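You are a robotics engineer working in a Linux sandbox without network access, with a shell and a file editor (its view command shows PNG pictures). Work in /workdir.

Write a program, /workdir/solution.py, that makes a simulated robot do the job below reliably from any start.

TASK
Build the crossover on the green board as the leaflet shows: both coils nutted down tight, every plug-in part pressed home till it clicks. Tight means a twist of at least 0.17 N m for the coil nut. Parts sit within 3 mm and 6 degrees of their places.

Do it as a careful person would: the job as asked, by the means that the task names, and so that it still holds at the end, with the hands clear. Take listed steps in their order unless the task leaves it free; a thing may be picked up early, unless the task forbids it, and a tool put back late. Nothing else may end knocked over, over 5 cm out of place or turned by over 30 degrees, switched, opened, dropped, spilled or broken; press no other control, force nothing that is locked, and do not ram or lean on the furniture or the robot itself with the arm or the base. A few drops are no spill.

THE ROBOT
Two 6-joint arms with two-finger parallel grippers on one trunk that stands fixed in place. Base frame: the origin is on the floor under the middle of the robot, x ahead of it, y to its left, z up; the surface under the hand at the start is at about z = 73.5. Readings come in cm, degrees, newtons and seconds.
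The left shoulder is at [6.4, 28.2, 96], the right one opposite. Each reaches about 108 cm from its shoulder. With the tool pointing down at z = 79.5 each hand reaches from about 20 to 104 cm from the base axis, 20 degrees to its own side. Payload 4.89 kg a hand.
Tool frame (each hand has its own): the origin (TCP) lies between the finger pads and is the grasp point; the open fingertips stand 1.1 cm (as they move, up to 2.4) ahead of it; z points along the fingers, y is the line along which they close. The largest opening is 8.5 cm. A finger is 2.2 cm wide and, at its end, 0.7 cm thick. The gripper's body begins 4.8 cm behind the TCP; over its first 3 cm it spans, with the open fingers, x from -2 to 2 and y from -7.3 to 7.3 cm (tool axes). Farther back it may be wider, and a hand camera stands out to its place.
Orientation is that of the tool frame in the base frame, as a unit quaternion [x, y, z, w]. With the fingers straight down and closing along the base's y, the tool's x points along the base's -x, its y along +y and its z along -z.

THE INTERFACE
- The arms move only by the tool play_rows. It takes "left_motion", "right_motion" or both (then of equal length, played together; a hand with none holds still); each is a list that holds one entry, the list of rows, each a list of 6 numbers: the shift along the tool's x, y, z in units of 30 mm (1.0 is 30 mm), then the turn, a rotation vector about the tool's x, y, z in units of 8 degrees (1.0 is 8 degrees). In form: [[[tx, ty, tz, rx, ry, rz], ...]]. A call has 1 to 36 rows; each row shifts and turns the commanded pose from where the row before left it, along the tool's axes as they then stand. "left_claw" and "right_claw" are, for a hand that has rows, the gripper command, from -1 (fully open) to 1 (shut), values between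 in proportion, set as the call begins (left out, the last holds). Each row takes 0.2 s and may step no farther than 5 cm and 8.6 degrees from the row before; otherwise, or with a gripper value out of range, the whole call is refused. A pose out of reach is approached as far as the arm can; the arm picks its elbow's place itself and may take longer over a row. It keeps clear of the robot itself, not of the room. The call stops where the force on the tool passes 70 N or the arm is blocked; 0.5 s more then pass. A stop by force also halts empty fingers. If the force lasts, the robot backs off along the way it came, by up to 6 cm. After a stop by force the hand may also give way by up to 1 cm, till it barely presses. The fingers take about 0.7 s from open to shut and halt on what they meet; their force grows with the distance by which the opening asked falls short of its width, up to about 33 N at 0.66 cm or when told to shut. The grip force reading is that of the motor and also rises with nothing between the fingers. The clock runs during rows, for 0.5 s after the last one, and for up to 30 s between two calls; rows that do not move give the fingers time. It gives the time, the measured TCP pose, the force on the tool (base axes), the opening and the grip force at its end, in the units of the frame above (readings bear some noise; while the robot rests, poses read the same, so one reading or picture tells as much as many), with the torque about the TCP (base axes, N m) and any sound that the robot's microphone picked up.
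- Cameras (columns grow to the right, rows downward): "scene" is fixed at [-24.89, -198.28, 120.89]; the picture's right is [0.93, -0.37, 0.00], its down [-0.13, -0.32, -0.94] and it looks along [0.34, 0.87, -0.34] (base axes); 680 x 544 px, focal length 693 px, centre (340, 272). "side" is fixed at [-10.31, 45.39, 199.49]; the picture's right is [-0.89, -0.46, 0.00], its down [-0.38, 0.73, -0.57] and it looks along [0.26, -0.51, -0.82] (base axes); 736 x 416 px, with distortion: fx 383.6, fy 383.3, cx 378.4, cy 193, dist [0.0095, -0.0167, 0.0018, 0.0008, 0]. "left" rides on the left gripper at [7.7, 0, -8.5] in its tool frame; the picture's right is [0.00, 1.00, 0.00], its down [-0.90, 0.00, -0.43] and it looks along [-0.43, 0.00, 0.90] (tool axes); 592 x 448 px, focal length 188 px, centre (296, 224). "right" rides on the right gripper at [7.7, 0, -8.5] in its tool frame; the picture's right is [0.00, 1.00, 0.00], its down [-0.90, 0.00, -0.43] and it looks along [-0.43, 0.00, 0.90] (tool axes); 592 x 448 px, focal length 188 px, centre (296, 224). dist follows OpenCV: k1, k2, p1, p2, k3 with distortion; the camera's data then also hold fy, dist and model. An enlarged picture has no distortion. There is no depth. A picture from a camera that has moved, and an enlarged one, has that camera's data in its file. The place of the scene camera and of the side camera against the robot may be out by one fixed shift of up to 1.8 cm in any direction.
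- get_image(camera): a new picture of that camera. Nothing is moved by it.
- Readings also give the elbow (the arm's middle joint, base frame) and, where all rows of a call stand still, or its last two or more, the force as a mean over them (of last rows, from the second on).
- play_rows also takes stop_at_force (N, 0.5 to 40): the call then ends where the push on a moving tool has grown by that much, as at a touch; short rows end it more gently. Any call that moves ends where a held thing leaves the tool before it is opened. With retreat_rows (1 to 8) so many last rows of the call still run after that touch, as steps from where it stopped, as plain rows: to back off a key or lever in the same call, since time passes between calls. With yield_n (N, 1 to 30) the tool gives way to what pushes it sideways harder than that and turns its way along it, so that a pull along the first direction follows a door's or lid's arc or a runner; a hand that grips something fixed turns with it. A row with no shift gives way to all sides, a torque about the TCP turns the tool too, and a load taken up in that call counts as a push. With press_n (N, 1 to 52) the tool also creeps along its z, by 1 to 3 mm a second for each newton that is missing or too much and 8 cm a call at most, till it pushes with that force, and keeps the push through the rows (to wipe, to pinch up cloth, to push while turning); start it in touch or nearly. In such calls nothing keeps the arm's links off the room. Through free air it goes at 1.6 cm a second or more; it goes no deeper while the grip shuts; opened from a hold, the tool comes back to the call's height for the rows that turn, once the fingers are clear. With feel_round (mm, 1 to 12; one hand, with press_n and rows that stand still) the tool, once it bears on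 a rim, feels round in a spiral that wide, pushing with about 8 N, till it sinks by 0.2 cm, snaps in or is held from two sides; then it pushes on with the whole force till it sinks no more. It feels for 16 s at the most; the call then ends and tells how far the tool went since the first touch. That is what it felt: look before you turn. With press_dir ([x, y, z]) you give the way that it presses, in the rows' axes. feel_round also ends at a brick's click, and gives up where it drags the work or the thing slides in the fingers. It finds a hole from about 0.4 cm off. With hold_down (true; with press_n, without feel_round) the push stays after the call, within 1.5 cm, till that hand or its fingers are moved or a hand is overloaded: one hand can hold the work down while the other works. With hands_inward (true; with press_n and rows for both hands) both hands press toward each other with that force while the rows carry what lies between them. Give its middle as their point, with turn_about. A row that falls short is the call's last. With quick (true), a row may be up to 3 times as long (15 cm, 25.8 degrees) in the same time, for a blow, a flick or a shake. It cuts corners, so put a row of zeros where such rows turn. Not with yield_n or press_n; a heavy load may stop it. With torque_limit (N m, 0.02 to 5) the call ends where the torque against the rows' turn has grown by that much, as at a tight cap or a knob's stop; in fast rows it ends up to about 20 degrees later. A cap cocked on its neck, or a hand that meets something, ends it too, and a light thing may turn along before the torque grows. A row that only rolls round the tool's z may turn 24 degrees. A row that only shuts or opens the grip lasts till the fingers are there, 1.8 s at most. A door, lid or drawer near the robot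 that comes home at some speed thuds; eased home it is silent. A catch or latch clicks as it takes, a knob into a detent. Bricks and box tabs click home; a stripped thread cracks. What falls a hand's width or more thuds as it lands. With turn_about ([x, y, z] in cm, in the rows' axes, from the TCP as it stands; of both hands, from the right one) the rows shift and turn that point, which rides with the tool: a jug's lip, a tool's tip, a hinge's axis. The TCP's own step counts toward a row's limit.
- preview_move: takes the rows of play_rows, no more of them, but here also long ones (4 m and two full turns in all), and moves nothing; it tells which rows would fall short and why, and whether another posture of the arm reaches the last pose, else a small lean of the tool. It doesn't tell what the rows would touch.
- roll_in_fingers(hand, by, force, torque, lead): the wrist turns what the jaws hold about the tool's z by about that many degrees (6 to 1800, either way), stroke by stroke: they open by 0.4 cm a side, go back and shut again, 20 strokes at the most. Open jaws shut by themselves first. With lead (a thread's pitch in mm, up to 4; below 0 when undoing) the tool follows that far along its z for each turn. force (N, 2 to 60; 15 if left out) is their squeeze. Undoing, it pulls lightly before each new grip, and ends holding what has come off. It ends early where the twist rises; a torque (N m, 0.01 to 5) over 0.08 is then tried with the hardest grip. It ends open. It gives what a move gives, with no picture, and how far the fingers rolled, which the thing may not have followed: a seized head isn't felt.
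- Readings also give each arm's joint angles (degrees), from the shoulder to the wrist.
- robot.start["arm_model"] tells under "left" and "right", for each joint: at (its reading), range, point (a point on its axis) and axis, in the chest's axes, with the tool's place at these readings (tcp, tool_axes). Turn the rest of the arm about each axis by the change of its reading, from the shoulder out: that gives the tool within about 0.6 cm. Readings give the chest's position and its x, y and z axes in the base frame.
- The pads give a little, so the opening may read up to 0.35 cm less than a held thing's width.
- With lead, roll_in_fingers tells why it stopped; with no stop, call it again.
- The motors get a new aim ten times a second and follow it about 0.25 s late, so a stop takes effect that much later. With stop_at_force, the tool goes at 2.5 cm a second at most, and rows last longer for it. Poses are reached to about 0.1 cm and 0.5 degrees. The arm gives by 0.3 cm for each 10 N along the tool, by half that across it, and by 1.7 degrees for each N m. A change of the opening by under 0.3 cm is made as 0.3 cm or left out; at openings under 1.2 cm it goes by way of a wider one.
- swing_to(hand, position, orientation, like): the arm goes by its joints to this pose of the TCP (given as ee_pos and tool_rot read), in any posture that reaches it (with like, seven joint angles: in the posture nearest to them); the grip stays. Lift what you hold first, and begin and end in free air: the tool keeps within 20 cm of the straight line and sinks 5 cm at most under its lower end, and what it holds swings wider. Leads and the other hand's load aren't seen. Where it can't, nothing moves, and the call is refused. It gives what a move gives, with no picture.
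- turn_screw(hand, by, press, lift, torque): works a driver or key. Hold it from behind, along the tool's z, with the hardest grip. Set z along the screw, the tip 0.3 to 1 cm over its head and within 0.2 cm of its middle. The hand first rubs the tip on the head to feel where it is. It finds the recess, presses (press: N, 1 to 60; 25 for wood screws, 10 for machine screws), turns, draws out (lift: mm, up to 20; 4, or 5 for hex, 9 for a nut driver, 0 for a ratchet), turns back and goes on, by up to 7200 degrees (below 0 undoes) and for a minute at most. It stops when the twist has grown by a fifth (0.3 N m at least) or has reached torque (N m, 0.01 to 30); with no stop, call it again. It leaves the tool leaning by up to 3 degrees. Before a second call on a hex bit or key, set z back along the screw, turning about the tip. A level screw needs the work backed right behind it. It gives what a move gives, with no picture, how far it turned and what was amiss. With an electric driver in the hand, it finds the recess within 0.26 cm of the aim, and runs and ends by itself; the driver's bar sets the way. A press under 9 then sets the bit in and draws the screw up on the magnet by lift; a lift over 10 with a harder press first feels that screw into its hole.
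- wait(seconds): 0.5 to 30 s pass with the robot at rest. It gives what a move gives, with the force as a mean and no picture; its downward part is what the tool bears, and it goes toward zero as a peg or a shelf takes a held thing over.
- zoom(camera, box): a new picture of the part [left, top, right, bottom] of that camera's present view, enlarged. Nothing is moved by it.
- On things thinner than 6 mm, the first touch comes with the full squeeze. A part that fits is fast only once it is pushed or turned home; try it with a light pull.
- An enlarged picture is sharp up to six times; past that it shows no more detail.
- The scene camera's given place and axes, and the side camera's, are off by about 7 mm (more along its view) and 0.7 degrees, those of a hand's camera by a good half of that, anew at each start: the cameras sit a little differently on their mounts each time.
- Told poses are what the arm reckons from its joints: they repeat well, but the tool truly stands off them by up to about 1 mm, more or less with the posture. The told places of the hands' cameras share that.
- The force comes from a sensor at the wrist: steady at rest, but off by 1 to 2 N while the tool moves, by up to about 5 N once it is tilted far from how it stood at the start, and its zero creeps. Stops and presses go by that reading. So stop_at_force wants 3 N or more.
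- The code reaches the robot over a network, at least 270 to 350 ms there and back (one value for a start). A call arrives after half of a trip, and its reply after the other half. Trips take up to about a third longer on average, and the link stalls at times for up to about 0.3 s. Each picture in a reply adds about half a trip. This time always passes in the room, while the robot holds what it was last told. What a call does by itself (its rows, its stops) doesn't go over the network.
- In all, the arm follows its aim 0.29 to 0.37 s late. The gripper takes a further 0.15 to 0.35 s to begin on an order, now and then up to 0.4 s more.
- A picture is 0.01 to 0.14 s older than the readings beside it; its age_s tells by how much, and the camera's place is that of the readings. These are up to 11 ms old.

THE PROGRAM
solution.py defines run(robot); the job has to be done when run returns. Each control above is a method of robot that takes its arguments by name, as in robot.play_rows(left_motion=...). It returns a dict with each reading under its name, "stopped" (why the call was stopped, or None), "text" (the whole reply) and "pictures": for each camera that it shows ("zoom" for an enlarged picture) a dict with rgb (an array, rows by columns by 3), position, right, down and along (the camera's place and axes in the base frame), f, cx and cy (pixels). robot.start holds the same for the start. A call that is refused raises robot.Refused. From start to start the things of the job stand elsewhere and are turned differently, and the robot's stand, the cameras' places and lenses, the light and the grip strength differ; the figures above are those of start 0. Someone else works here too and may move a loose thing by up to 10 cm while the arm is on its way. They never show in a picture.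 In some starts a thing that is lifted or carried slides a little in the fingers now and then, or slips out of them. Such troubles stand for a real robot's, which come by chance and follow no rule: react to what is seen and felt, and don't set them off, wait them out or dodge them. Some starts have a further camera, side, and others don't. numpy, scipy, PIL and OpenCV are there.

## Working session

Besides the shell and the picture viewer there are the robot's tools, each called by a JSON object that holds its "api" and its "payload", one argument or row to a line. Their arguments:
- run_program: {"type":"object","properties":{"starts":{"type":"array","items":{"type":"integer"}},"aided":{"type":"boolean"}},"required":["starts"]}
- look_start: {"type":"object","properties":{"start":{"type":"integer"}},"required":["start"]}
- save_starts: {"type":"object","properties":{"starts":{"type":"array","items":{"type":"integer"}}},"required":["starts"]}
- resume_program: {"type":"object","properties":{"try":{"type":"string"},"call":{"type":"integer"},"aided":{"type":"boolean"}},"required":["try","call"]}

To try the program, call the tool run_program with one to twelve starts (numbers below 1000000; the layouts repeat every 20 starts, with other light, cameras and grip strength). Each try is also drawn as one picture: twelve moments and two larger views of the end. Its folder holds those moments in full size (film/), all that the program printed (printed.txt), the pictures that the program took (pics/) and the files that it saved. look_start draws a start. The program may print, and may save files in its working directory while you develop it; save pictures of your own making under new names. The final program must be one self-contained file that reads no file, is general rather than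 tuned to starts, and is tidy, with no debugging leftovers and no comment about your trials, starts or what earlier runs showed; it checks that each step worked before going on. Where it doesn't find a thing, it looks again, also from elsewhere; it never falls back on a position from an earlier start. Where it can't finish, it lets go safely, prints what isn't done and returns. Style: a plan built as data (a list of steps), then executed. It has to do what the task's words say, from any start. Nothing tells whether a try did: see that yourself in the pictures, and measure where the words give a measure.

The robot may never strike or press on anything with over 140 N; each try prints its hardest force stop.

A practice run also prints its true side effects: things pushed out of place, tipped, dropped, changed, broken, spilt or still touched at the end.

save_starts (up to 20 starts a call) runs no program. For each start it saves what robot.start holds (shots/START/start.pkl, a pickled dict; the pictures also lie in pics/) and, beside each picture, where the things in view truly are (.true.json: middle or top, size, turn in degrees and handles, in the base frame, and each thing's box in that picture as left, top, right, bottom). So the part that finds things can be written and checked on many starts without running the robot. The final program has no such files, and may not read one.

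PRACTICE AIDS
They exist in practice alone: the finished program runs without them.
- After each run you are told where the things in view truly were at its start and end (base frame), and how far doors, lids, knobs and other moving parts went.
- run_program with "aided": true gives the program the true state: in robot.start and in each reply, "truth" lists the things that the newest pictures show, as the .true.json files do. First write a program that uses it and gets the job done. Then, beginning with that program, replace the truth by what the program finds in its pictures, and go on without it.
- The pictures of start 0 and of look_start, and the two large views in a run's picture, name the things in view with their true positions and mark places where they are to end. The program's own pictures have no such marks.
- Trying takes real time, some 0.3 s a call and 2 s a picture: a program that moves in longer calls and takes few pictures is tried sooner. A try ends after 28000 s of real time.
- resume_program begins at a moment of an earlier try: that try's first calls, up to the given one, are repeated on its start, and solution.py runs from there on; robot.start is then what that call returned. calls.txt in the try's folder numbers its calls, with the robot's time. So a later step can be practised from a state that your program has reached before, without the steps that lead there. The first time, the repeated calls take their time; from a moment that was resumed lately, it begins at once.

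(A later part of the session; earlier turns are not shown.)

```bash
cd /workdir && cat src/a_base.py src/b_board.py src/c_fit.py
```

```text
"""Build the crossover on the green board, in the order of the leaflet.

The left hand sets the coils and nuts and plugs the parts in.  The right hand picks each plug-in
part off the table by its ends and hands it over, so that its pins point along the left tool.
Lengths are in cm and angles in degrees; a pose is a 4 x 4 matrix in the base frame.
"""
from dataclasses import dataclass
from functools import cached_property
from itertools import product
from typing import Callable

import cv2
import numpy as np
from scipy import ndimage
from scipy.optimize import least_squares
from scipy.spatial.transform import Rotation


# ---------------------------------------------------------------- the kit

@dataclass(frozen=True)
class Kind:
    """A kind of part.  Its frame lies in the middle of its body; any pins point along -z."""
    name: str
    colour: str
    size: tuple          # of the body, along x, y and z
    pitch: float = 0.0   # from pin to pin, along x
    bore: float = 0.0    # round parts have a hole of this width along z
    collar: float = 0.0  # the height of a narrower foot under the body


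LARGE_COIL = Kind("large coil", "black", (5.4, 5.4, 2.8), bore=0.68)
SMALL_COIL = Kind("small coil", "black", (4.0, 4.0, 2.0), bore=0.68)
NUT = Kind("coil nut", "brass", (2.43, 2.43, 0.9), bore=0.64, collar=0.4)
RESISTOR = Kind("resistor", "white", (5.2, 1.3, 2.0), pitch=4.4)
LARGE_CAPACITOR = Kind("large capacitor", "red", (4.6, 2.4, 3.2), pitch=3.75)
MEDIUM_CAPACITOR = Kind("medium capacitor", "yellow", (3.6, 1.8, 2.7), pitch=2.75)
SMALL_CAPACITOR = Kind("small capacitor", "blue", (3.0, 1.5, 2.3), pitch=2.1)
LINK = Kind("link plug", "orange", (2.4, 1.3, 2.4), pitch=1.4)
HOLDER = Kind("wooden holder", "wood", (17.5, 15.0, 1.6))
PIN_LENGTH, PIN_RADIUS = 1.0, 0.2

# The board's frame lies in the middle of its top, with y along its long side.
BOARD_SIZE = (15.6, 27.0, 1.6)
PLACES = {
    "L1": (LARGE_COIL, (3.2, 9.3)), "L2": (SMALL_COIL, (3.4, -10.0)),
    "R1": (RESISTOR, (-0.6, 3.4)), "R2": (RESISTOR, (-0.6, -3.4)),
    "C1": (LARGE_CAPACITOR, (4.2, 2.2)), "C2": (MEDIUM_CAPACITOR, (4.2, -3.8)),
    "C3": (SMALL_CAPACITOR, (-4.0, -9.8)),
    "J1": (LINK, (-4.6, 10.0)), "J2": (LINK, (-5.0, 0.0)),
}
SOCKETS = np.array([(x, y + side * kind.pitch / 2, 0.0) for kind, (x, y) in PLACES.values()
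                    if kind.pitch for side in (-1, 1)])
SOCKET_RADIUS = 0.37

# ---------------------------------------------------------------- the robot

TABLE_Z = 73.5
TRAVEL_Z = TABLE_Z + 13.0
MAX_OPENING = 8.5
CAMERA_PLACE = np.array([7.68, 0.0, -8.43])
CAMERA_AXES = np.array([[0.0, -0.9026, -0.4305], [1.0, 0.0, 0.0], [0.0, -0.4305, 0.9026]])
ARM_LENGTH, WRIST_ASIDE, WRIST_LINK, WRIST_TO_TCP = 81.7, 13.4, 10.0, 24.2
DOWN = np.diag([-1.0, 1.0, -1.0])
UP = np.array([0.0, 0.0, 1.0])
STILL = [0.0] * 6


class Failed(Exception):
    """A try at a step did not work."""


# ---------------------------------------------------------------- geometry

def pose(position=(0, 0, 0), axes=np.eye(3)):
    result = np.eye(4)
    result[:3, :3], result[:3, 3] = axes, position
    return result


def turn(axis, degrees):
    return Rotation.from_euler(axis, degrees, degrees=True).as_matrix()


def nudged(frame, step):
    """The frame after a shift and a rotation vector (radians), both in its own axes."""
    return frame @ pose(step[:3], Rotation.from_rotvec(step[3:]).as_matrix())


def difference(a, b):
    """The step that nudges frame a to frame b."""
    relative = np.linalg.inv(a) @ b
    return np.r_[relative[:3, 3], Rotation.from_matrix(relative[:3, :3]).as_rotvec()]


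def apply(frame, points):
    return np.asarray(points, float) @ frame[:3, :3].T + frame[:3, 3]


def lifted(frame, height):
    return pose(frame[:3, 3] + height * UP, frame[:3, :3])


def unit(vectors):
    return vectors / (np.linalg.norm(vectors, axis=-1, keepdims=True) + 1e-12)


def heading(vector):
    return float(np.degrees(np.arctan2(vector[1], vector[0])))


def attitude(yaw=0.0, lean=(0.0, 0.0, 0.0)):
    """Tool axes: pointing down, turned about the vertical, then leant by a rotation vector."""
    return Rotation.from_rotvec(lean, degrees=True).as_matrix() @ turn("z", yaw) @ DOWN


def yaw_and_lean(axes):
    """The arguments of attitude() that give these axes."""
    across = np.cross(-UP, axes[:, 2])
    lean = unit(across) * np.degrees(np.arctan2(np.linalg.norm(across), -axes[2, 2]))
    upright = Rotation.from_rotvec(-lean, degrees=True).as_matrix() @ axes
    return heading(-upright[:, 0]), lean


def fingertip(opening):
    """How far the fingertips stand ahead of the TCP; they swing on links of 5.7 cm."""
    return np.sqrt(5.715 ** 2 - (opening / 2 - 0.55) ** 2) - 3.29


# ---------------------------------------------------------------- pictures

class View:
    """A picture, with the pose of its camera (x right, y down, z along its view)."""

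    def __init__(self, picture, camera, usual_grey=None):
        self.rgb = np.asarray(picture["rgb"], np.float32)
        self.camera, self.usual_grey = camera, usual_grey
        self.focal = picture["f"]
        self.centre = np.array([picture["cx"], picture["cy"]]) - 0.5

    @property
    def eye(self):
        return self.camera[:3, 3]

    @cached_property
    def grey(self):
        """The colour of the bare table: that of the light, greyish, cooler pixels, if any table shows."""
        pixels = self.rgb.reshape(-1, 3)[::5]
        top = pixels.max(1)
        greenish = pixels @ [-0.5, 1, -0.5] > 0.07 * top
        pixels = pixels[(top - pixels.min(1) < 0.3 * top) & (top > 70) & (top < 250) & ~greenish]
        usual = np.full(3, 170.0) if self.usual_grey is None else self.usual_grey
        if len(pixels) < 50:
            return usual
        coolness = pixels[:, 2] / pixels[:, 0]
        grey = np.median(pixels[coolness >= np.median(coolness)], axis=0)
        return grey if self.usual_grey is None or np.ptp(np.log(grey / usual)) < 0.04 else usual

    def project(self, points, camera=None):
        local = apply(np.linalg.inv(self.camera if camera is None else camera), points)
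        return self.centre + self.focal * local[..., :2] / np.maximum(local[..., 2:], 1e-3)

    def on_level(self, pixels, z):
        """Where the rays through these pixels meet the level z."""
        flat = (np.asarray(pixels, float) - self.centre) / self.focal
        rays = np.concatenate([flat, np.ones_like(flat[..., :1])], -1) @ self.camera[:3, :3].T
        return self.eye + rays * (z - self.eye[2]) / np.minimum(rays[..., 2:], -1e-3)

    def holds(self, pixels, margin=1):
        return np.all((pixels >= margin) & (pixels < np.array(self.rgb.shape[1::-1]) - margin), -1)

    def sample(self, pixels, image=None):
        image = self.rgb if image is None else image
        grid = np.asarray(pixels, np.float32).reshape(len(pixels), -1, 2)
        values = cv2.remap(image, grid, None, cv2.INTER_LINEAR, borderMode=cv2.BORDER_REPLICATE)
        return values.reshape(pixels.shape[:-1] + image.shape[2:])

    def from_above(self, frame, half, cell):
        """The frame's xy plane as a picture (rows along x), its points, and which were seen."""
        x, y = np.meshgrid(*(np.arange(-h, h + cell / 2, cell) for h in half), indexing="ij")
        points = apply(frame, np.stack([x, y, np.zeros_like(x)], -1))
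        pixels = self.project(points)
        return self.sample(pixels), points, self.holds(pixels)


# ---------------------------------------------------------------- an arm

class Arm:
    """One arm with its gripper and its hand camera; both arms share the newest readings."""

    def __init__(self, robot, side, readings):
        self.robot, self.side, self.readings = robot, side, readings
        self.outward = 1.0 if side == "left" else -1.0
        self.lens = robot.start["pictures"][side]
        self.shoulder = np.add(robot.start["chest position"], robot.start["arm_model"][side]["point"][0])
        self.mount_error = np.zeros(6)
        self.usual_grey = None
        told = self.told_camera(self.lens)
        self.told_shift = told[:3, 3] - self.pose[:3, 3] - told[:3, :3] @ CAMERA_AXES.T @ CAMERA_PLACE
        self.held = None    # the part in the fingers, with its frame in the tool's

    def reading(self, name):
        return np.array(self.readings[f"{self.side}_{name}"], float)

    @property
    def pose(self):
        return pose(self.reading("ee_pos"), Rotation.from_quat(self.reading("tool_rot")).as_matrix())

    @property
    def opening(self):
        return float(self.reading("gripper_width"))

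    def reaches(self, target, spare=1.0):
        """Whether the arm gets to this pose with some length to spare."""
        wrist = target[:3, 3] - WRIST_TO_TCP * target[:3, 2] - self.shoulder
        out = max(np.hypot(*wrist[:2]), WRIST_ASIDE)
        aside = turn("z", heading(wrist) + self.outward * np.degrees(np.arcsin(WRIST_ASIDE / out)))[:, 1]
        forearm_end = wrist + self.outward * WRIST_ASIDE * aside - WRIST_LINK * unit(np.cross(target[:3, 2], aside))
        return np.linalg.norm(forearm_end) < ARM_LENGTH - spare

    def within_reach(self, target):
        """The pose, drawn in toward the shoulder as far as need be."""
        inward = unit((self.shoulder - target[:3, 3]) * [1, 1, 0])
        nearer = (pose(target[:3, 3] + shift * inward, target[:3, :3]) for shift in np.arange(0, 30, 0.3))
        return next((option for option in nearer if self.reaches(option, 0.3)), target)

    def call(self, control, **arguments):
        try:
            reply = control(**arguments)
        except self.robot.Refused as refusal:
            raise Failed(f"a call was refused: {refusal}") from refusal
        self.readings.update(reply)
        return reply

    def play(self, rows, opening=None, **options):
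        if opening is not None:
            options[f"{self.side}_claw"] = float(np.clip(1 - 2 * opening / MAX_OPENING, -1, 1))
        options[f"{self.side}_motion"] = [[[float(value) for value in row] for row in rows]]
        return self.call(self.robot.play_rows, **options)

    def rows_to(self, target, stride):
        """Rows along a straight line; the wrist turns by way of its middle position."""
        start = self.pose
        (yaw0, lean0), (yaw1, lean1) = yaw_and_lean(start[:3, :3]), yaw_and_lean(target[:3, :3])
        joints = self.outward * self.reading("joint angles")
        yaw0 += 360 * round((joints[-1] - joints[0] - yaw0) / 360)    # the wrist may be wound past half a turn
        way = target[:3, 3] - start[:3, 3]
        angle = abs(yaw1 - yaw0) + np.linalg.norm(lean1 - lean0)
        count = int(np.ceil(max(np.linalg.norm(way) / stride, angle / 8.0, 1)))
        path = [pose(start[:3, 3] + t * way,
                     attitude(yaw0 + t * (yaw1 - yaw0), lean0 + t * (lean1 - lean0)))
                for t in np.linspace(0, 1, count + 1)]
        steps = [difference(a, b) for a, b in zip(path, path[1:])]
        return [np.r_[step[:3] / 3.0, np.degrees(step[3:]) / 8.0] for step in steps]

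    def move(self, target, stride=4.0, opening=None, guard=None):
        """Go to the pose.  With a guard (N) a touch ends the move; returns whether it arrived."""
        rows = self.rows_to(target, stride) + [STILL]
        options = {} if guard is None else {"stop_at_force": guard}
        for first in range(0, len(rows), 36):
            if self.play(rows[first:first + 36], opening, **options)["stopped"]:
                return False
        return True

    def go(self, target, stride=4.0, opening=None, within=1.0):
        """Go through free air, and correct till the tool is that near to the pose."""
        for _ in range(4):
            if not self.move(target, stride, opening):
                raise Failed(f"the {self.side} arm was stopped: {self.readings['stopped']}")
            miss = difference(self.pose, target)
            if np.linalg.norm(miss[:3]) < within and np.linalg.norm(miss[3:]) < max(0.08 * within, 0.012):
                return
        if np.linalg.norm(miss[:3]) > within + 0.3:
            raise Failed(f"the {self.side} arm does not reach {target[:3, 3].round(1)}")

    def rise(self):
        if self.pose[2, 3] < TRAVEL_Z - 1:
            self.go(self.within_reach(lifted(self.pose, TRAVEL_Z - self.pose[2, 3])), stride=2.5)

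    def travel(self, target, opening=None, within=1.0):
        """Go up, across above everything on the table, and down to the pose."""
        self.rise()
        if target[2, 3] < TRAVEL_Z - 1:
            self.go(self.within_reach(lifted(target, TRAVEL_Z - target[2, 3])), opening=opening)
        self.go(self.within_reach(target), opening=opening, within=within)

    def park(self):
        """Stand aside, out of the other arm's way."""
        aside = pose([45.0, self.outward * 50.0, TRAVEL_Z + 12], DOWN)
        if np.linalg.norm(difference(self.pose, aside)) > 2:
            self.travel(aside)

    def grip(self, opening):
        self.play([STILL], opening)

    @staticmethod
    def told_camera(picture):
        axes = np.column_stack([picture["right"], picture["down"], picture["along"]])
        return pose(picture["position"], Rotation.from_matrix(axes).as_matrix())

    def camera_of(self, picture):
        camera = self.told_camera(picture)
        camera[:3, 3] -= self.told_shift
        return nudged(camera, self.mount_error)

    def look(self, points, span):
        """An enlarged picture that takes in the point or points and is at least about span wide there."""
        camera = nudged(self.pose @ pose(CAMERA_PLACE, CAMERA_AXES), self.mount_error)
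        whole = View(self.lens, camera)
        full = np.array(whole.rgb.shape[1::-1], float)
        points = np.atleast_2d(points)
        pixels = whole.project(points)
        depth = max((points.mean(0) - whole.eye) @ camera[:3, 2], 1.0)
        size = full * np.clip(max(span * whole.focal / depth / full[0], *np.ptp(pixels, axis=0) / full), 1 / 6, 0.98)
        corner = np.clip((pixels.min(0) + pixels.max(0) - size) / 2, 0, full - size)
        box = [float(value) for value in np.r_[corner, corner + size]]
        picture = self.call(self.robot.zoom, camera=self.side, box=box)["pictures"]["zoom"]
        return View(picture, self.camera_of(picture), self.usual_grey)

    def look_from(self, eye, points, span, yaw=0.0, pitch=0.0):
        """Take the camera to the eye, or as near to it as the arm gets, and look at the points."""
        inward = unit((self.shoulder - eye) * [1, 1, 0])
        for step in range(40):
            axes = turn("z", yaw) @ turn("y", pitch - min(2 * step, 25)) @ DOWN
            target = pose(eye + 0.7 * step * inward - axes @ CAMERA_PLACE, axes)
            if self.reaches(target, 2.0):
                break
        self.rise()
        self.go(target, opening=None if self.held else MAX_OPENING)
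        return self.look(points, span)


# ---------------------------------------------------------------- finding the board

def shades(rgb, grey):
    """Hue (degrees), saturation and value, such that the given grey is neutral and of value 1."""
    return np.moveaxis(cv2.cvtColor((rgb / grey).astype(np.float32), cv2.COLOR_RGB2HSV), -1, 0)


def slab(view, colour, size):
    """A rough frame on top of the slab of this colour and size in a wide view, or None."""
    cell = 0.2
    level = pose([view.eye[0] + 5, view.eye[1], TABLE_Z + size[2]])
    rgb, points, seen = view.from_above(level, (35, 50), cell)
    mask = ndimage.binary_closing(seen & (likeness(colour, rgb, view.grey) > 0.5))
    labels, count = ndimage.label(ndimage.binary_opening(ndimage.binary_fill_holes(mask), iterations=4))
    best, frame = 0.5 * size[0] * size[1], None
    for label in range(1, count + 1):
        patch = points[labels == label][:, :2].astype(np.float32)
        middle, sides, angle = cv2.minAreaRect(patch)
        area = len(patch) * cell ** 2
        if area > best and np.all(np.sort(sides) < 1.3 * np.sort(size[:2])):
            yaw = angle if (sides[0] < sides[1]) == (size[0] < size[1]) else angle + 90
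            best, frame = area, pose([*middle, level[2, 3]], turn("z", (yaw + 90) % 180 - 90))
    return frame


def board_print(cell):
    """The white outlines and the sockets of the board, as seen from above."""
    half = np.array(BOARD_SIZE[:2]) / 2 - 0.6
    x, y = np.meshgrid(*(np.arange(-h, h + cell / 2, cell) for h in half), indexing="ij")
    ink = np.zeros(x.shape, np.float32)
    for kind, (u, v) in PLACES.values():
        if kind.bore:
            gap = np.hypot(x - u, y - v) - kind.size[0] / 2
        else:
            gap = np.maximum(abs(x - u) - kind.size[1] / 2, abs(y - v) - kind.size[0] / 2)
        ink[abs(gap - 0.125) < 0.07] = 1
    for u, v, _ in SOCKETS:
        ink[abs(np.hypot(x - u, y - v) - 0.29) < 0.09] = 1
    return cv2.GaussianBlur(ink, (0, 0), 0.15 / cell), half


def match_print(view, frame, yaws, heights, reach):
    """The frame near the given one at which the board's print fits the view best."""
    cell = 0.08
    template, half = board_print(cell)
    margin = round(reach / cell) * cell
    best = (0.3, None)
    for yaw, height in product(yaws, heights):
        turned = frame @ pose(height * UP, turn("z", yaw))
        red = view.from_above(turned, half + margin, cell)[0][..., 0]
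        ink = cv2.morphologyEx(red, cv2.MORPH_TOPHAT, np.ones((7, 7), np.uint8))
        ink = cv2.GaussianBlur(ink, (0, 0), 0.15 / cell)
        _, score, _, (column, row) = cv2.minMaxLoc(cv2.matchTemplate(ink, template, cv2.TM_CCOEFF_NORMED))
        if score > best[0]:
            best = (score, turned @ pose([row * cell - margin, column * cell - margin, 0]))
    return best[1]


def socket_pixels(view, frame):
    """The middles of the socket rings that show near their places: {number: pixel}."""
    angles = np.linspace(0, 2 * np.pi, 32, endpoint=False)
    spokes = np.stack([np.cos(angles), np.sin(angles), np.zeros(32)], -1)
    design = np.column_stack([spokes[:, :2], np.ones(32)])
    shifts = np.array([(a, b, 0) for a in np.linspace(-0.4, 0.4, 17) for b in np.linspace(-0.4, 0.4, 17)])
    radii = np.linspace(0.26, 0.48, 23)

    def red(points):
        return view.sample(view.project(apply(frame, points)))[..., 0]

    found = {}
    for number, socket in enumerate(SOCKETS):
        if not view.holds(view.project(apply(frame, socket)), 15):
            continue
        ring, hole = (red(socket + shifts[:, None] + radius * spokes) for radius in (0.29, 0.1))
        middle = socket + shifts[np.argmax(np.percentile(ring, 25, axis=1) - hole.mean(1))]
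        for _ in range(2):
            fall = np.clip(-np.diff(red(middle + spokes[:, None] * radii[:, None])), 0, None) ** 2
            fall *= abs(np.arange(22) - fall.argmax(1)[:, None]) < 6
            rim = fall @ (radii[1:] + radii[:-1]) / 2 / (fall.sum(1) + 1e-9)
            circle = least_squares(lambda c: design @ c - rim, [0, 0, SOCKET_RADIUS], loss="cauchy", f_scale=0.015)
            middle = middle + [*circle.x[:2], 0]
        if np.median(abs(circle.fun)) < 0.015 and abs(circle.x[2] - SOCKET_RADIUS) < 0.05:
            found[number] = view.project(apply(frame, middle))
    return found


def adjust(sightings, frame):
    """The camera's error on its mount and the board's frame that explain the sockets seen."""
    def board(x):
        return frame @ pose(x[6:9], turn("z", np.degrees(x[9])))

    def misses(x):
        pixels = [view.project(apply(board(x), SOCKETS[list(found)]), nudged(view.camera, x[:6]))
                  - list(found.values()) for view, found in sightings]
        means = [miss.mean(0) for miss in pixels]
        # The arm's own error shifts a whole picture, so the mean miss counts once only.
        return np.concatenate([(miss - mean).ravel() / 0.15 for miss, mean in zip(pixels, means)]
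                              + [mean / 0.5 for mean in means]
                              + [x[:3] / [0.4, 0.4, 0.8], x[3:6] / np.radians(0.5)])

    solution = least_squares(misses, np.zeros(10), loss="soft_l1")
    return solution.x[:6], board(solution.x), float(np.sqrt(np.mean(solution.fun ** 2)))


def calibrate(arm, frame):
    """Look at the board from several sides; gauges the arm's camera and returns the board's frame."""
    sightings = []
    stations = [(0, 0, 30), (0, -18, 23), (0, 22, 27), (75, 20, 26), (80, -10, 22),
                (-80, -10, 22), (-75, 20, 26), (0, 5, 20)]
    for yaw, pitch, distance in stations:
        sight = turn("z", yaw) @ turn("y", pitch) @ unit(np.array([0.15, 0, -1]))
        view = arm.look_from(frame[:3, 3] - distance * sight, frame[:3, 3], 33, yaw, pitch)
        seen = frame if sightings else match_print(view, frame, np.r_[-8:9:2, 172:189:2], [-1.5, 0, 1.5], 6.0)
        if seen is not None:
            seen = match_print(view, seen, [-1, 0, 1], np.linspace(-2.5, 2.5, 11), 2.5)
        found = socket_pixels(view, seen) if seen is not None else {}
        if len(found) >= 6:
            frame = frame if sightings else pose([*seen[:2, 3], frame[2, 3]], seen[:3, :3])
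            sightings.append((view, found))
    if len(sightings) < 4:
        raise Failed("the board's sockets were not seen")
    error, frame, scatter = adjust(sightings, frame)
    if scatter > 3:
        raise Failed("the views of the board do not agree")
    arm.mount_error = arm.mount_error + error
    arm.usual_grey = np.median([view.grey for view, _ in sightings], axis=0)
    return frame


# ---------------------------------------------------------------- fitting a part's edges

ROUNDING = 0.15
RIM, CREASE, PIN = 0, 1, 2


def behind_box(points, eye, middle, half):
    """For which points the way to the eye leads through a box that lies along the axes."""
    way = eye - points
    way = np.where(abs(way) < 1e-9, 1e-9, way)
    near, far = np.sort([(middle + sign * np.asarray(half) - points) / way for sign in (-1, 1)], axis=0)
    return np.maximum(near.max(1), 0) < np.minimum(far.min(1), 1)


def box_edges(kind, eye):
    """Points on the edges of a plug-in part that show from the eye: (points, directions, sorts)."""
    half = np.array(kind.size) / 2
    runs = []
    for axis, a, b in product(range(3), (-1, 1), (-1, 1)):
        along, first, second = np.roll(np.eye(3), -axis, axis=0) * np.array([[1], [a], [b]])
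        core = (first + second) * (half - ROUNDING)
        facing = sum(normal @ (eye - core) > 0 for normal in (first, second))
        if facing:
            out = unit(first + second) if facing == 2 else unit(np.cross(along, eye - core))
            steps = np.linspace(-1, 1, int(np.clip(8 * half[axis], 5, 24))) * (half[axis] - 0.2)
            runs.append((core + ROUNDING * out * np.sign(out @ (first + second)) + np.outer(steps, along),
                         along, CREASE if facing == 2 else RIM))
    for end, side in product((-1, 1), (-1, 1)) if kind.pitch else ():
        root = np.array([end * kind.pitch / 2, 0, -half[2]])
        out = side * unit(np.cross(UP, eye - root))
        points = root + PIN_RADIUS * out - np.outer(np.linspace(0.12, 0.62, 5), UP)
        runs.append((points[~behind_box(points, eye, 0, half + 0.03)], UP, PIN))
    return (np.concatenate([points for points, _, _ in runs]),
            np.concatenate([np.tile(along, (len(points), 1)) for points, along, _ in runs]),
            np.concatenate([np.full(len(points), sort) for points, _, sort in runs]))


def round_edges(kind, eye):
    """The same for a coil or a nut: its two rims and the mouth of its hole."""
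    angles = np.linspace(0, 2 * np.pi, 48, endpoint=False)
    spokes = np.stack([np.cos(angles), np.sin(angles), np.zeros(48)], -1)
    radius, face = kind.size[0] / 2, UP * np.sign(eye[2]) * kind.size[2] / 2
    front = spokes @ eye > radius + 0.1 * np.linalg.norm(eye)
    rays = np.concatenate([spokes, spokes[front], spokes[::3]])
    points = np.concatenate([face + radius * spokes, radius * spokes[front] - face, face + kind.bore / 2 * spokes[::3]])
    sorts = np.r_[np.where(front, CREASE, RIM), np.full(front.sum(), RIM), np.full(16, PIN)]
    return points, np.cross(UP, rays), sorts


def seen_edges(kind, frame, view, window, screens):
    """Search across each edge of the part for the nearest sharp change of colour.

    Screens are boxes (pose, half sizes) that may hide the part.  Gives the edge points (in the
    part's frame), their sorts, the picture's normals there (scaled to measure cm), the pixels
    found and the contrast there.
    """
    eye = apply(np.linalg.inv(frame), view.eye)
    points, directions, sorts = (round_edges if kind.bore else box_edges)(kind, eye)
    world = apply(frame, points)
    keep = view.holds(view.project(world), 3)
    for box, half in screens:
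        inverse = np.linalg.inv(box)
        keep &= ~behind_box(apply(inverse, world), apply(inverse, view.eye), 0, half)
    if not keep.any():
        return None
    points, directions, sorts, world = points[keep], directions[keep], sorts[keep], world[keep]
    pixels = view.project(world)
    along = unit(view.project(apply(frame, points + 0.01 * directions)) - pixels)
    normals = along[:, ::-1] * [1, -1]
    scale = view.focal / ((frame[:3, 3] - view.eye) @ view.camera[:3, 2])
    pace = max(0.015 * scale, 0.7)
    count = int(np.ceil(window * scale / pace)) + 3
    offsets = np.arange(-count, count + 1) * pace
    lines = pixels[:, None] + offsets[:, None] * normals[:, None]
    profile = np.mean([view.sample(lines + k * pace * along[:, None]) for k in (-3, -1.5, 0, 1.5, 3)], axis=0)
    profile = ndimage.gaussian_filter1d(profile, 0.8, axis=1)
    change = profile[:, 4:] - profile[:, :-4]
    tint = change - change.mean(2, keepdims=True)
    contrast = np.sqrt((change ** 2).mean(2) + 3 * (tint ** 2).mean(2))
    peaks = (contrast[:, 1:-1] >= contrast[:, :-2]) & (contrast[:, 1:-1] > contrast[:, 2:])
    nearness = np.exp(-(offsets[3:-3] / (window * scale)) ** 2)
    best = 1 + np.argmax(peaks * np.sqrt(contrast[:, 1:-1]) * nearness, axis=1)
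    before, peak, after = (contrast[np.arange(len(best)), best + k] for k in (-1, 0, 1))
    fine = np.clip(0.5 * (before - after) / np.minimum(before - 2 * peak + after, -1e-6), -0.5, 0.5)
    found = pixels + (offsets[2:-2][best] + fine * pace)[:, None] * normals
    return points, sorts, normals / scale, found, peak * peaks.any(1)


def fit_edges(kind, frame, views, leeway, windows=(0.3, 0.2, 0.12, 0.07), screens=(), pins=True):
    """Refine a part's pose; leeway (6 numbers, its own axes) tells how far it is likely to be off.

    Returns the pose and the share of the body's rim and of the pins (or hole) that the views bear out.
    """
    guess = frame
    for window in windows:
        seen = [(view, *edges) for view in views if (edges := seen_edges(kind, frame, view, window, screens))]
        if not seen:
            return frame, 0.0, 0.0
        sorts = np.concatenate([entry[2] for entry in seen])
        contrast = np.concatenate([entry[5] for entry in seen])

        def misses(trial):
            return np.concatenate([((view.project(apply(trial, points)) - found) * normals).sum(1)
                                   for view, points, _, normals, found, _ in seen])

        trust = np.array([1.0, 0.1, 0.5 * pins])[sorts] * np.clip(contrast / 20, 0, 1) ** 2 / 0.05 ** 2
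        slopes = np.column_stack([(misses(nudged(frame, step)) - misses(frame)) / 1e-4 for step in 1e-4 * np.eye(6)])
        stiffness = np.diag(1 / np.asarray(leeway, float) ** 2)
        for _ in range(6):
            miss = misses(frame)
            weighted = slopes.T * trust / (1 + (miss / (0.25 * window)) ** 2)
            frame = nudged(frame, -np.linalg.solve(weighted @ slopes + stiffness,
                                                   weighted @ miss + stiffness @ difference(guess, frame)))
    borne = np.exp(-(misses(frame) / 0.06) ** 2) * np.clip(contrast / 14, 0, 1) ** 2
    return frame, *(borne[sorts == sort].sum() / max((sorts == sort).sum(), 12) for sort in (RIM, PIN))
```

```bash
cd /workdir && cat src/d_find.py src/e_grasp.py src/f_bench.py
```

```text
# ---------------------------------------------------------------- finding the parts

def ramp(values, zero, one):
    return np.clip((values - zero) / (one - zero), 0, 1)


def likeness(colour, rgb, grey):
    """How much each pixel is of the colour, from 0 to 1."""
    hue, saturation, value = shades(rgb, grey)
    if colour == "black":
        return np.maximum(ramp(value, 0.85, 0.55) * ramp(saturation, 0.6, 0.4), likeness("copper", rgb, grey))
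    if colour == "white":
        warm = ramp((rgb[..., 0] / grey[0] - rgb[..., 2] / grey[2]) / (value + 0.01), 0.01, 0.05)
        return np.maximum(warm * ramp(saturation, 0.3, 0.2) * ramp(value, 0.95, 1.15), ramp(rgb.min(-1), 240, 249))
    middle, width, least = {"red": (-1, 11, 0.3), "orange": (18, 10, 0.3), "copper": (17, 14, 0.4),
                            "wood": (29, 8, 0.3), "yellow": (43, 13, 0.33), "brass": (43, 13, 0.22),
                            "green": (135, 45, 0.13), "blue": (217, 22, 0.3)}[colour]
    off = abs((hue - middle + 180) % 360 - 180)
    return ramp(off, width, width - 3) * ramp(saturation, 0.7 * least, 1.2 * least) * ramp(value, 0.08, 0.2)


def blobs(kind, view, allowed):
    """Allowed places where the view shows a blob of the kind's colour and about its size.

    Blobs that stand alone come first, then the clearest ones at the edge of a wide patch of that colour.
    """
    cell = 0.2
    middle = view.on_level(np.array(view.rgb.shape[1::-1]) / 2, TABLE_Z)
    rgb, points, seen = view.from_above(pose(middle + UP * min(kind.size)), (34, 42), cell)
    match = likeness(kind.colour, cv2.GaussianBlur(rgb, (0, 0), 0.8), view.grey) * seen
    radius = np.sqrt(np.prod(sorted(kind.size)[1:])) / 2 / cell
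    labels, _ = ndimage.label(ndimage.binary_opening(match > 0.5, iterations=2))
    wide = (labels > 0) & (np.bincount(labels.ravel())[labels] > 20 * radius ** 2)
    found = []
    for layer, most in ((match * ~ndimage.binary_dilation(wide, iterations=3), 5), (match, 2)):
        strength = ndimage.gaussian_filter(layer, 0.6 * radius) - 0.8 * ndimage.gaussian_filter(layer, 1.8 * radius)
        peaks = (strength == ndimage.maximum_filter(strength, int(2 * radius))) & (strength > 0.13)
        found += [point for point in points[peaks][np.argsort(-strength[peaks])]
                  if allowed(point) and all(np.linalg.norm(point - other) > 1.0 for other in found)][:most]
    return found


def face_matches(kind, views, middle, sides, reach):
    """Where a level face with these sides fits best near the middle: [(score, frame)], best first."""
    cell = 0.1
    margin = max(sides) / 2 + 0.4
    x, y = np.meshgrid(*[np.arange(-round(margin / cell), round(margin / cell) + 1) * cell] * 2, indexing="ij")
    gap = np.hypot(x, y) - sides[0] / 2 if kind.bore else np.maximum(abs(x) - sides[0] / 2, abs(y) - sides[1] / 2)
    rim = np.exp(-(gap / 0.15) ** 2)
    kernels = [rim * slope ** 2 / rim.sum() for slope in np.gradient(gap, cell)] + [(gap < -0.15) / (gap < -0.15).sum()]
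    matches = []
    for yaw in [0] if kind.bore else range(0, 180, 8):
        frame = pose(middle, turn("z", yaw))
        score = 0
        for view in views:
            rgb, points, _ = view.from_above(frame, [reach + margin] * 2, cell)
            layers = [np.minimum(np.linalg.norm(slope, axis=2) / 22, 1) for slope in np.gradient(rgb, axis=(0, 1))]
            layers.append(likeness(kind.colour, rgb, view.grey))
            across, along, inside = (cv2.matchTemplate(np.float32(layer), np.float32(kernel), cv2.TM_CCORR)
                                     for layer, kernel in zip(layers, kernels))
            score = score + (across + along) * (0.3 + inside) / len(views)
        row, column = np.unravel_index(score.argmax(), score.shape)
        matches.append((score.max(), pose(points[row + len(x) // 2, column + len(x) // 2], frame[:3, :3])))
    return sorted(matches, key=lambda match: -match[0])


def colour_share(kind, frame, views):
    """How much of the part's middle has its colour, in the view that shows it best."""
    grid = np.stack(np.meshgrid(*[np.linspace(-0.3, 0.3, 5)] * 3), -1).reshape(25, 5, 3) * kind.size
    return max(likeness(kind.colour, view.sample(view.project(apply(frame, grid))), view.grey).mean() for view in views)


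def copper_share(kind, frame, views):
    """How much of a coil's side is wound with copper, in the view that shows it best."""
    shares = []
    for view in views:
        front = unit(apply(np.linalg.inv(frame), view.eye) * [1, 1, 0]) * (kind.size[0] / 2 - 0.2)
        side = np.array([turn("z", angle) @ front for angle in range(-40, 41, 10)])[:, None] + np.outer([-0.5, 0], UP)
        shares.append(likeness("copper", view.sample(view.project(apply(frame, side))), view.grey).mean())
    return max(shares)


def locate(kind, views, near, ground, reach=2.0, screens=()):
    """The pose of a part of this kind near a point, with a mark from 0 to 1; it may lie on any side."""
    rests = [np.eye(3)] if kind.bore else [turn("x", 90), turn("x", 180), turn("y", 90)]
    leeway = [0.6, 0.6, 0.6] + ([0.05, 0.05, 0.01] if kind.bore else [0.25, 0.25, 0.25])
    guesses = []
    for rest in rests:
        extent = abs(rest) @ kind.size
        for rise in (0.0, 0.7):
            matches = face_matches(kind, views, [*near[:2], ground + kind.collar + extent[2] + rise], extent[:2], reach)
            guesses += [(score, face @ pose(-extent[2] / 2 * UP, rest)) for score, face in matches[:1]]
    guesses = [frame for _, frame in sorted(guesses, key=lambda guess: -guess[0])]
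    fits = [fit_edges(kind, frame, views, leeway, screens=screens, pins=bool(kind.bore)) for frame in guesses[:4]]
    best = max(fits, key=lambda fit: fit[1])
    if kind.pitch:
        for _ in range(2 if len(views) > 1 and best[1] < 0.85 else 0):
            tilted = [best[0] @ pose(axes=turn(axis, angle)) for axis in "xyz" for angle in (-17, 17)]
            best = max([best] + [fit_edges(kind, frame, views, leeway, screens=screens, pins=False) for frame in tilted],
                       key=lambda fit: fit[1])
        ways = range(0, 360, 90 if kind.size[0] == kind.size[2] else 180)
        best = max((fit_edges(kind, best[0] @ pose(axes=turn("y", way)), views, leeway, (0.12, 0.08, 0.06), screens)
                    for way in ways), key=lambda fit: fit[1] + fit[2])
    frame, rim, pins = best
    mark = (0.7 * rim + 0.3 * pins) * ramp(colour_share(kind, frame, views), 0.1, 0.5)
    if kind.colour == "black" and len(views) > 1:
        mark *= ramp(copper_share(kind, frame, views), 0.1, 0.4)
    return frame, mark


# ---------------------------------------------------------------- choosing a grasp

FINGER_WIDTH, FINGER_THICKNESS = 2.2, 0.7


@dataclass
class Grasp:
    tool: np.ndarray    # the tool's pose
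    width: float        # of the part between the pads
    opening: float      # of the fingers on their way down


def block(frame, middle, size):
    """A box, as (pose, half sizes)."""
    return frame @ pose(middle), np.array(size, float) / 2


def part_blocks(kind, frame):
    if kind.bore:
        across = [0.93 * kind.size[0], 0.39 * kind.size[0], kind.size[2] + kind.collar]
        return [block(frame @ pose(axes=turn("z", angle)), -kind.collar / 2 * UP, across) for angle in (0, 45, 90, 135)]
    pin = (2 * PIN_RADIUS, 2 * PIN_RADIUS, PIN_LENGTH)
    return [block(frame, (0, 0, 0), kind.size)] + [
        block(frame, (end * kind.pitch / 2, 0, -(kind.size[2] + PIN_LENGTH) / 2), pin) for end in (-1, 1)]


def slab_blocks(top, size, skirt):
    """A slab with its skirt and the two tabs by which it is bolted to the table."""
    foot = top @ pose(-size[2] * UP)
    blocks = [block(foot, (0, 0, size[2] / 2), size),
              block(foot, (0, 0, 0.25), (size[0] + 2 * skirt, size[1] + 2 * skirt, 0.5))]
    for side in (-1, 1):
        tab = side * (size[1] / 2 + skirt + 1.1)
        blocks += [block(foot, (0, tab, 0.15), (2.4, 2.2, 0.3)), block(foot, (0, tab, 0.35), (1.0, 1.0, 0.7))]
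    return blocks


def finger_blocks(tool, opening):
    tip = fingertip(opening)
    return [block(tool, (0, side * (opening / 2 + 0.75), tip - 3), (FINGER_WIDTH + 0.2, 1.4, 6.2)) for side in (-1, 1)]


def hand_points(width, opening):
    """Points of the room that the gripper takes while it shuts on that width, in the tool's frame."""
    tip, inner, outer = fingertip(width), width / 2 + 0.05, opening / 2 + FINGER_THICKNESS
    grids = [(np.linspace(-1.1, 1.1, 7), np.linspace(inner, outer, 4), tip - np.array([0, 0.4, 0.8, 1.5, 2.5])),
             (np.linspace(-0.8, 0.8, 5), [outer + 0.7], tip - np.array([1.0, 1.7, 2.5, 3.3])),
             (np.linspace(-1.9, 1.9, 5), np.linspace(inner, outer + 2.5, 4), tip - np.array([4.5, 6.0, 7.5])),
             ([-4.0, 4.0], [0.0, 2.0], [-9.0, -12.0, -15.0]), ([7.0, 9.5], [0.0, 1.5], [-7.0, -10.0])]
    points = np.concatenate([np.array(list(product(*grid))) for grid in grids])
    return np.concatenate([points, points * [1, -1, 1]])


def room(points, blocks):
    """The least distance from the points to the boxes; below 0 where one lies inside."""
    frames, halves = (np.array(values) for values in zip(*blocks))
    out = abs((points[None] - frames[:, None, :3, 3]) @ frames[:, :3, :3]) - halves[:, None]
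    return float(np.min(np.linalg.norm(np.maximum(out, 0), axis=2) + np.minimum(out.max(2), 0)))


def tool_axes(closing, pointing):
    """Axes with these y and z, turned so that the camera is on the robot's side of the hand."""
    closing = closing * (1 if np.cross(closing, pointing)[0] <= 0 else -1)
    return np.column_stack([np.cross(closing, pointing), closing, pointing])


def corners(kind, frame):
    """The outermost points of a part."""
    return np.concatenate([apply(box, np.array(list(product((-1, 1), repeat=3))) * half)
                           for box, half in part_blocks(kind, frame)])


def best_grasp(arm, kind, frame, options, blocks, table):
    """The roomiest grasp among (axes, middle between the pads, width, merit), or None."""
    near = [box for box in blocks if room(frame[None, :3, 3], [box]) < 12] + [block(pose(), (0, 0, table - 50), (500, 500, 100))]
    best, best_mark = None, -np.inf
    for axes, middle, width, merit in options:
        body = np.array(list(product((-0.5, 0.5), repeat=3))) * kind.size @ frame[:3, :3].T @ axes[:, 2]
        deepest = min(np.ptp(body) + kind.collar - 0.25, 2.4)
        for depth, margin in product(np.arange(deepest, 0.54, -0.15), (0.6, 0.4, 0.25)):
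            tool = pose(middle + (body.min() + depth - fingertip(width)) * axes[:, 2], axes)
            mark = merit + 0.6 * min(depth, 1.2) + 0.1 * depth + 0.7 * margin
            if mark + 0.8 <= best_mark or not arm.reaches(tool, 0.3):
                continue
            points = apply(tool, hand_points(width, width + 2 * margin))
            clear = room(points, near[:-1]) if near[:-1] else 1.0
            mark += 2.0 * min(clear, 0.4)
            if clear > 0.12 and room(points, near[-1:]) > 0.17 and mark > best_mark:
                best, best_mark = Grasp(tool, width, width + 2 * margin), mark
    return best


def round_grasps(kind, frame):
    """From above, across an upright coil or nut."""
    if abs(frame[2, 2]) < 0.9:
        return []
    pointing = -frame[:3, 2] * np.sign(frame[2, 2])
    return [(tool_axes(unit(np.cross(pointing, attitude(yaw)[:, 0])), pointing), frame[:3, 3], kind.size[0], -abs(yaw) / 900)
            for yaw in sorted(range(-90, 91, 15), key=abs)]


def end_grasps(kind, frame):
    """By the ends of a plug-in part that lies on its side, leaving its top free for the other hand."""
    if abs(frame[2, 1]) < 0.82:
        return []
    axes = tool_axes(frame[:3, 0], -frame[:3, 1] * np.sign(frame[2, 1]))
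    covers = (1.4, 1.1, 1.8, 0.8, 2.2) if has_room_between(kind) else (1.0, 0.8, 1.15)
    return [(axes, apply(frame, (cover - FINGER_WIDTH / 2 - kind.size[2] / 2) * UP), kind.size[0], -0.3 * abs(cover - covers[0]))
            for cover in covers]


def has_room_between(kind):
    """Whether a finger fits between the two that hold the part by its ends."""
    return kind.size[0] > FINGER_WIDTH + 1.2


def any_grasps(kind, frame):
    """Across any two level sides of the body, or across its top and its pins, just to move the part."""
    options = []
    for axis in range(3):
        closing, middle, width = frame[:3, axis], frame[:3, 3], kind.size[axis]
        if axis == 2 and 0 < kind.pitch < FINGER_WIDTH + 1.0:
            if kind.pitch > FINGER_WIDTH:
                continue
            middle, width = middle - PIN_LENGTH / 2 * closing, width + PIN_LENGTH
        if abs(closing[2]) < 0.45:
            steepest = max((frame[:3, other] for other in range(3) if other != axis), key=lambda way: abs(way[2]))
            for pointing, merit in ((-steepest * np.sign(steepest[2]), 0.1), (unit(closing[2] * closing - UP), 0.0)):
                axes = tool_axes(closing, pointing)
                options += [(axes, middle + shift * axes[:, 0], width, merit - 0.2 * axis - 0.3 * abs(shift))
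                            for shift in ((0,) if axis == 2 or kind.bore else (0, -0.5, 0.5, -1, 1))]
    return options


# ---------------------------------------------------------------- what lies where

SURVEYS = [[(-11, 40, 38), (-11, 16, 38), (-11, -10, 38), (-11, -35, 38)],      # eyes, from the board's middle
           [(-7, 50, 33), (-7, 28, 33), (-7, 4, 33), (-7, -20, 33), (-7, -41, 33)]]
CLOSE_EYES = [(-8, -10, 21), (-7, 0, 21), (-8, 10, 21)]                         # eyes, from the part


@dataclass(eq=False)
class Part:
    kind: Kind
    frame: np.ndarray


class Bench:
    """The two arms, and what is known of the table: the board, the holder and the parts."""

    def __init__(self, robot):
        readings = dict(robot.start)
        self.left, self.right = Arm(robot, "left", readings), Arm(robot, "right", readings)
        self.arms = (self.left, self.right)
        self.board = None
        self.slabs = []     # (frame of the top, size, width of the skirt)
        self.loose = []
        self.built = {}     # by step: the parts that stand at their places
        self.missed = {}    # by kind: where a part was last, before it left the fingers or was gone

    def other(self, arm):
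        return self.right if arm is self.left else self.left

    def only(self, arm):
        """The arm, once the other one is out of its way."""
        self.other(arm).park()
        return arm

    def arm_for(self, point):
        return self.only(self.left if point[1] > self.board[1, 3] + 3 else self.right)

    @property
    def parts(self):
        return self.loose + list(self.built.values())

    @property
    def table(self):
        return self.board[2, 3] - BOARD_SIZE[2]

    def ground(self, point):
        """The height of what lies under the point; None away from the kit's end of the table."""
        x, y, _ = point - self.board[:3, 3]
        if not (-23 < x < 17.5 and -49 < y < 57):
            return None
        for top, size, _ in self.slabs:
            if np.all(abs(apply(np.linalg.inv(top), point)[:2]) < np.array(size[:2]) / 2):
                return top[2, 3]
        return self.table

    def seat(self, place, level=0.0):
        """The frame at this level above a place of the board, with x along the part that goes there."""
        return self.board @ pose([*PLACES[place][1], level], turn("z", 90))

    def blocks(self, without=None):
        """Everything that stands on the table, as boxes."""
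        blocks = [box for slab_ in self.slabs for box in slab_blocks(*slab_)]
        blocks += [block(self.seat(place), (0, 0, kind.size[2] / 2 + 0.4), (0.7, 0.7, kind.size[2] + 0.8))
                   for place, (kind, _) in PLACES.items() if kind.bore]
        return blocks + [box for part in self.parts if part is not without
                         for box in part_blocks(part.kind, part.frame)]

    def find_board(self):
        """Find the board and the holder, and with the board's sockets gauge both hand cameras."""
        for eye in ([48, 8, 114], [40, -10, 118], [52, 22, 118]):
            view = self.only(self.left).look_from(np.array(eye, float), np.array([eye[0] + 10, 0, TABLE_Z]), 200)
            self.board = slab(view, "green", BOARD_SIZE)
            if self.board is not None:
                break
        else:
            raise Failed("the green board was not found")
        self.board = calibrate(self.left, self.board)
        calibrate(self.only(self.right), self.board)
        self.slabs = [(self.board, BOARD_SIZE, 0.6)]
        views = [self.survey_view(eye) for eye in SURVEYS[0][2:]]
        top = slab(views[-1], "wood", HOLDER.size)
        if top is not None:
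            middle = lifted(top, self.table + HOLDER.size[2] / 2 - top[2, 3])
            middle = fit_edges(HOLDER, middle, views, [1, 1, 0.05, 0.005, 0.005, 0.05], (0.8, 0.4, 0.2, 0.12))[0]
            self.slabs.append((lifted(middle, HOLDER.size[2] / 2), HOLDER.size, 0.0))

    def survey_view(self, eye):
        strip = self.board[:3, 3] + [(x, eye[1], -BOARD_SIZE[2]) for x in (-25, 19)]
        eye = self.board[:3, 3] + eye
        return self.arm_for(eye).look_from(eye, strip, 45)

    def is_known(self, kind, point):
        return (any(part.kind is kind and np.linalg.norm((part.frame[:3, 3] - point)[:2]) < 1.2 for part in self.parts)
                or any(np.linalg.norm(part.frame[:3, 3] - point) < 1.3 for part in self.built.values()))

    def examine(self, arm, kind, near):
        """Look closely for a part of this kind near the point, and note it if it is there."""
        ground = self.ground(near)
        if ground is None:
            return False
        point = np.array([*near[:2], ground + min(kind.size) / 2])
        views = [arm.look_from(point + eye, point, 13, pitch=-12) for eye in CLOSE_EYES]
        perched = any(np.linalg.norm(part.frame[:3, 3] - point) < 6 for part in self.built.values())
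        for rise in (0.0, 1.4, 2.8) if perched else (0.0,):
            frame, mark = locate(kind, views, point, ground + rise)
            if mark > 0.58 and not self.is_known(kind, frame[:3, 3]):
                self.loose.append(Part(kind, frame))
                return True
        return False

    def search(self, wanted, first=None):
        """Look the table over, and once more from elsewhere, till parts of these kinds are found."""
        wanted = list(wanted)
        rounds = [(eyes if wanted[0].bore else eyes[::-1], least) for eyes, least in zip(SURVEYS, (0.42, 0.3))]
        if first is not None:
            x, y, _ = first - self.board[:3, 3]
            rounds.insert(0, ([(np.clip(x - 5, -14, -6), y, 33)], 0.42))
        for eye, least in [(eye, least) for eyes, least in rounds for eye in eyes]:
            view = self.survey_view(eye)

            def allowed(point):
                return abs(point[1] - view.eye[1]) < 17 and self.ground(point) is not None

            leads = [(kind, *locate(kind, [view], point, self.ground(point), 1.0))
                     for kind in dict.fromkeys(wanted) for point in blobs(kind, view, allowed)]
            for kind, frame, mark in sorted(leads, key=lambda lead: -lead[2]):
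                if (mark > least and kind in wanted and not self.is_known(kind, frame[:3, 3])
                        and self.examine(self.arm_for(view.eye), kind, frame[:3, 3])):
                    wanted.remove(kind)
            if not wanted:
                return

    def find(self, kind):
        """A loose part of this kind."""
        if kind in self.missed or not any(part.kind is kind for part in self.loose):
            self.search([kind], self.missed.pop(kind, None))
        parts = [part for part in self.loose if part.kind is kind]
        if not parts:
            raise Failed(f"no {kind.name} was found")
        return parts[-1]

    def free_spots(self, near):
        """Bare places on the table in front of the board, the roomy and near ones first."""
        spots = [self.board[:3, 3] + [x, y, -BOARD_SIZE[2]] for x in (-16, -14) for y in range(-38, 31, 2)]
        blocks = self.blocks()
        return sorted(spots, key=lambda spot: 0.02 * np.linalg.norm(spot - near) - min(room(spot[None] + UP * 0.4, blocks), 6.0))
```

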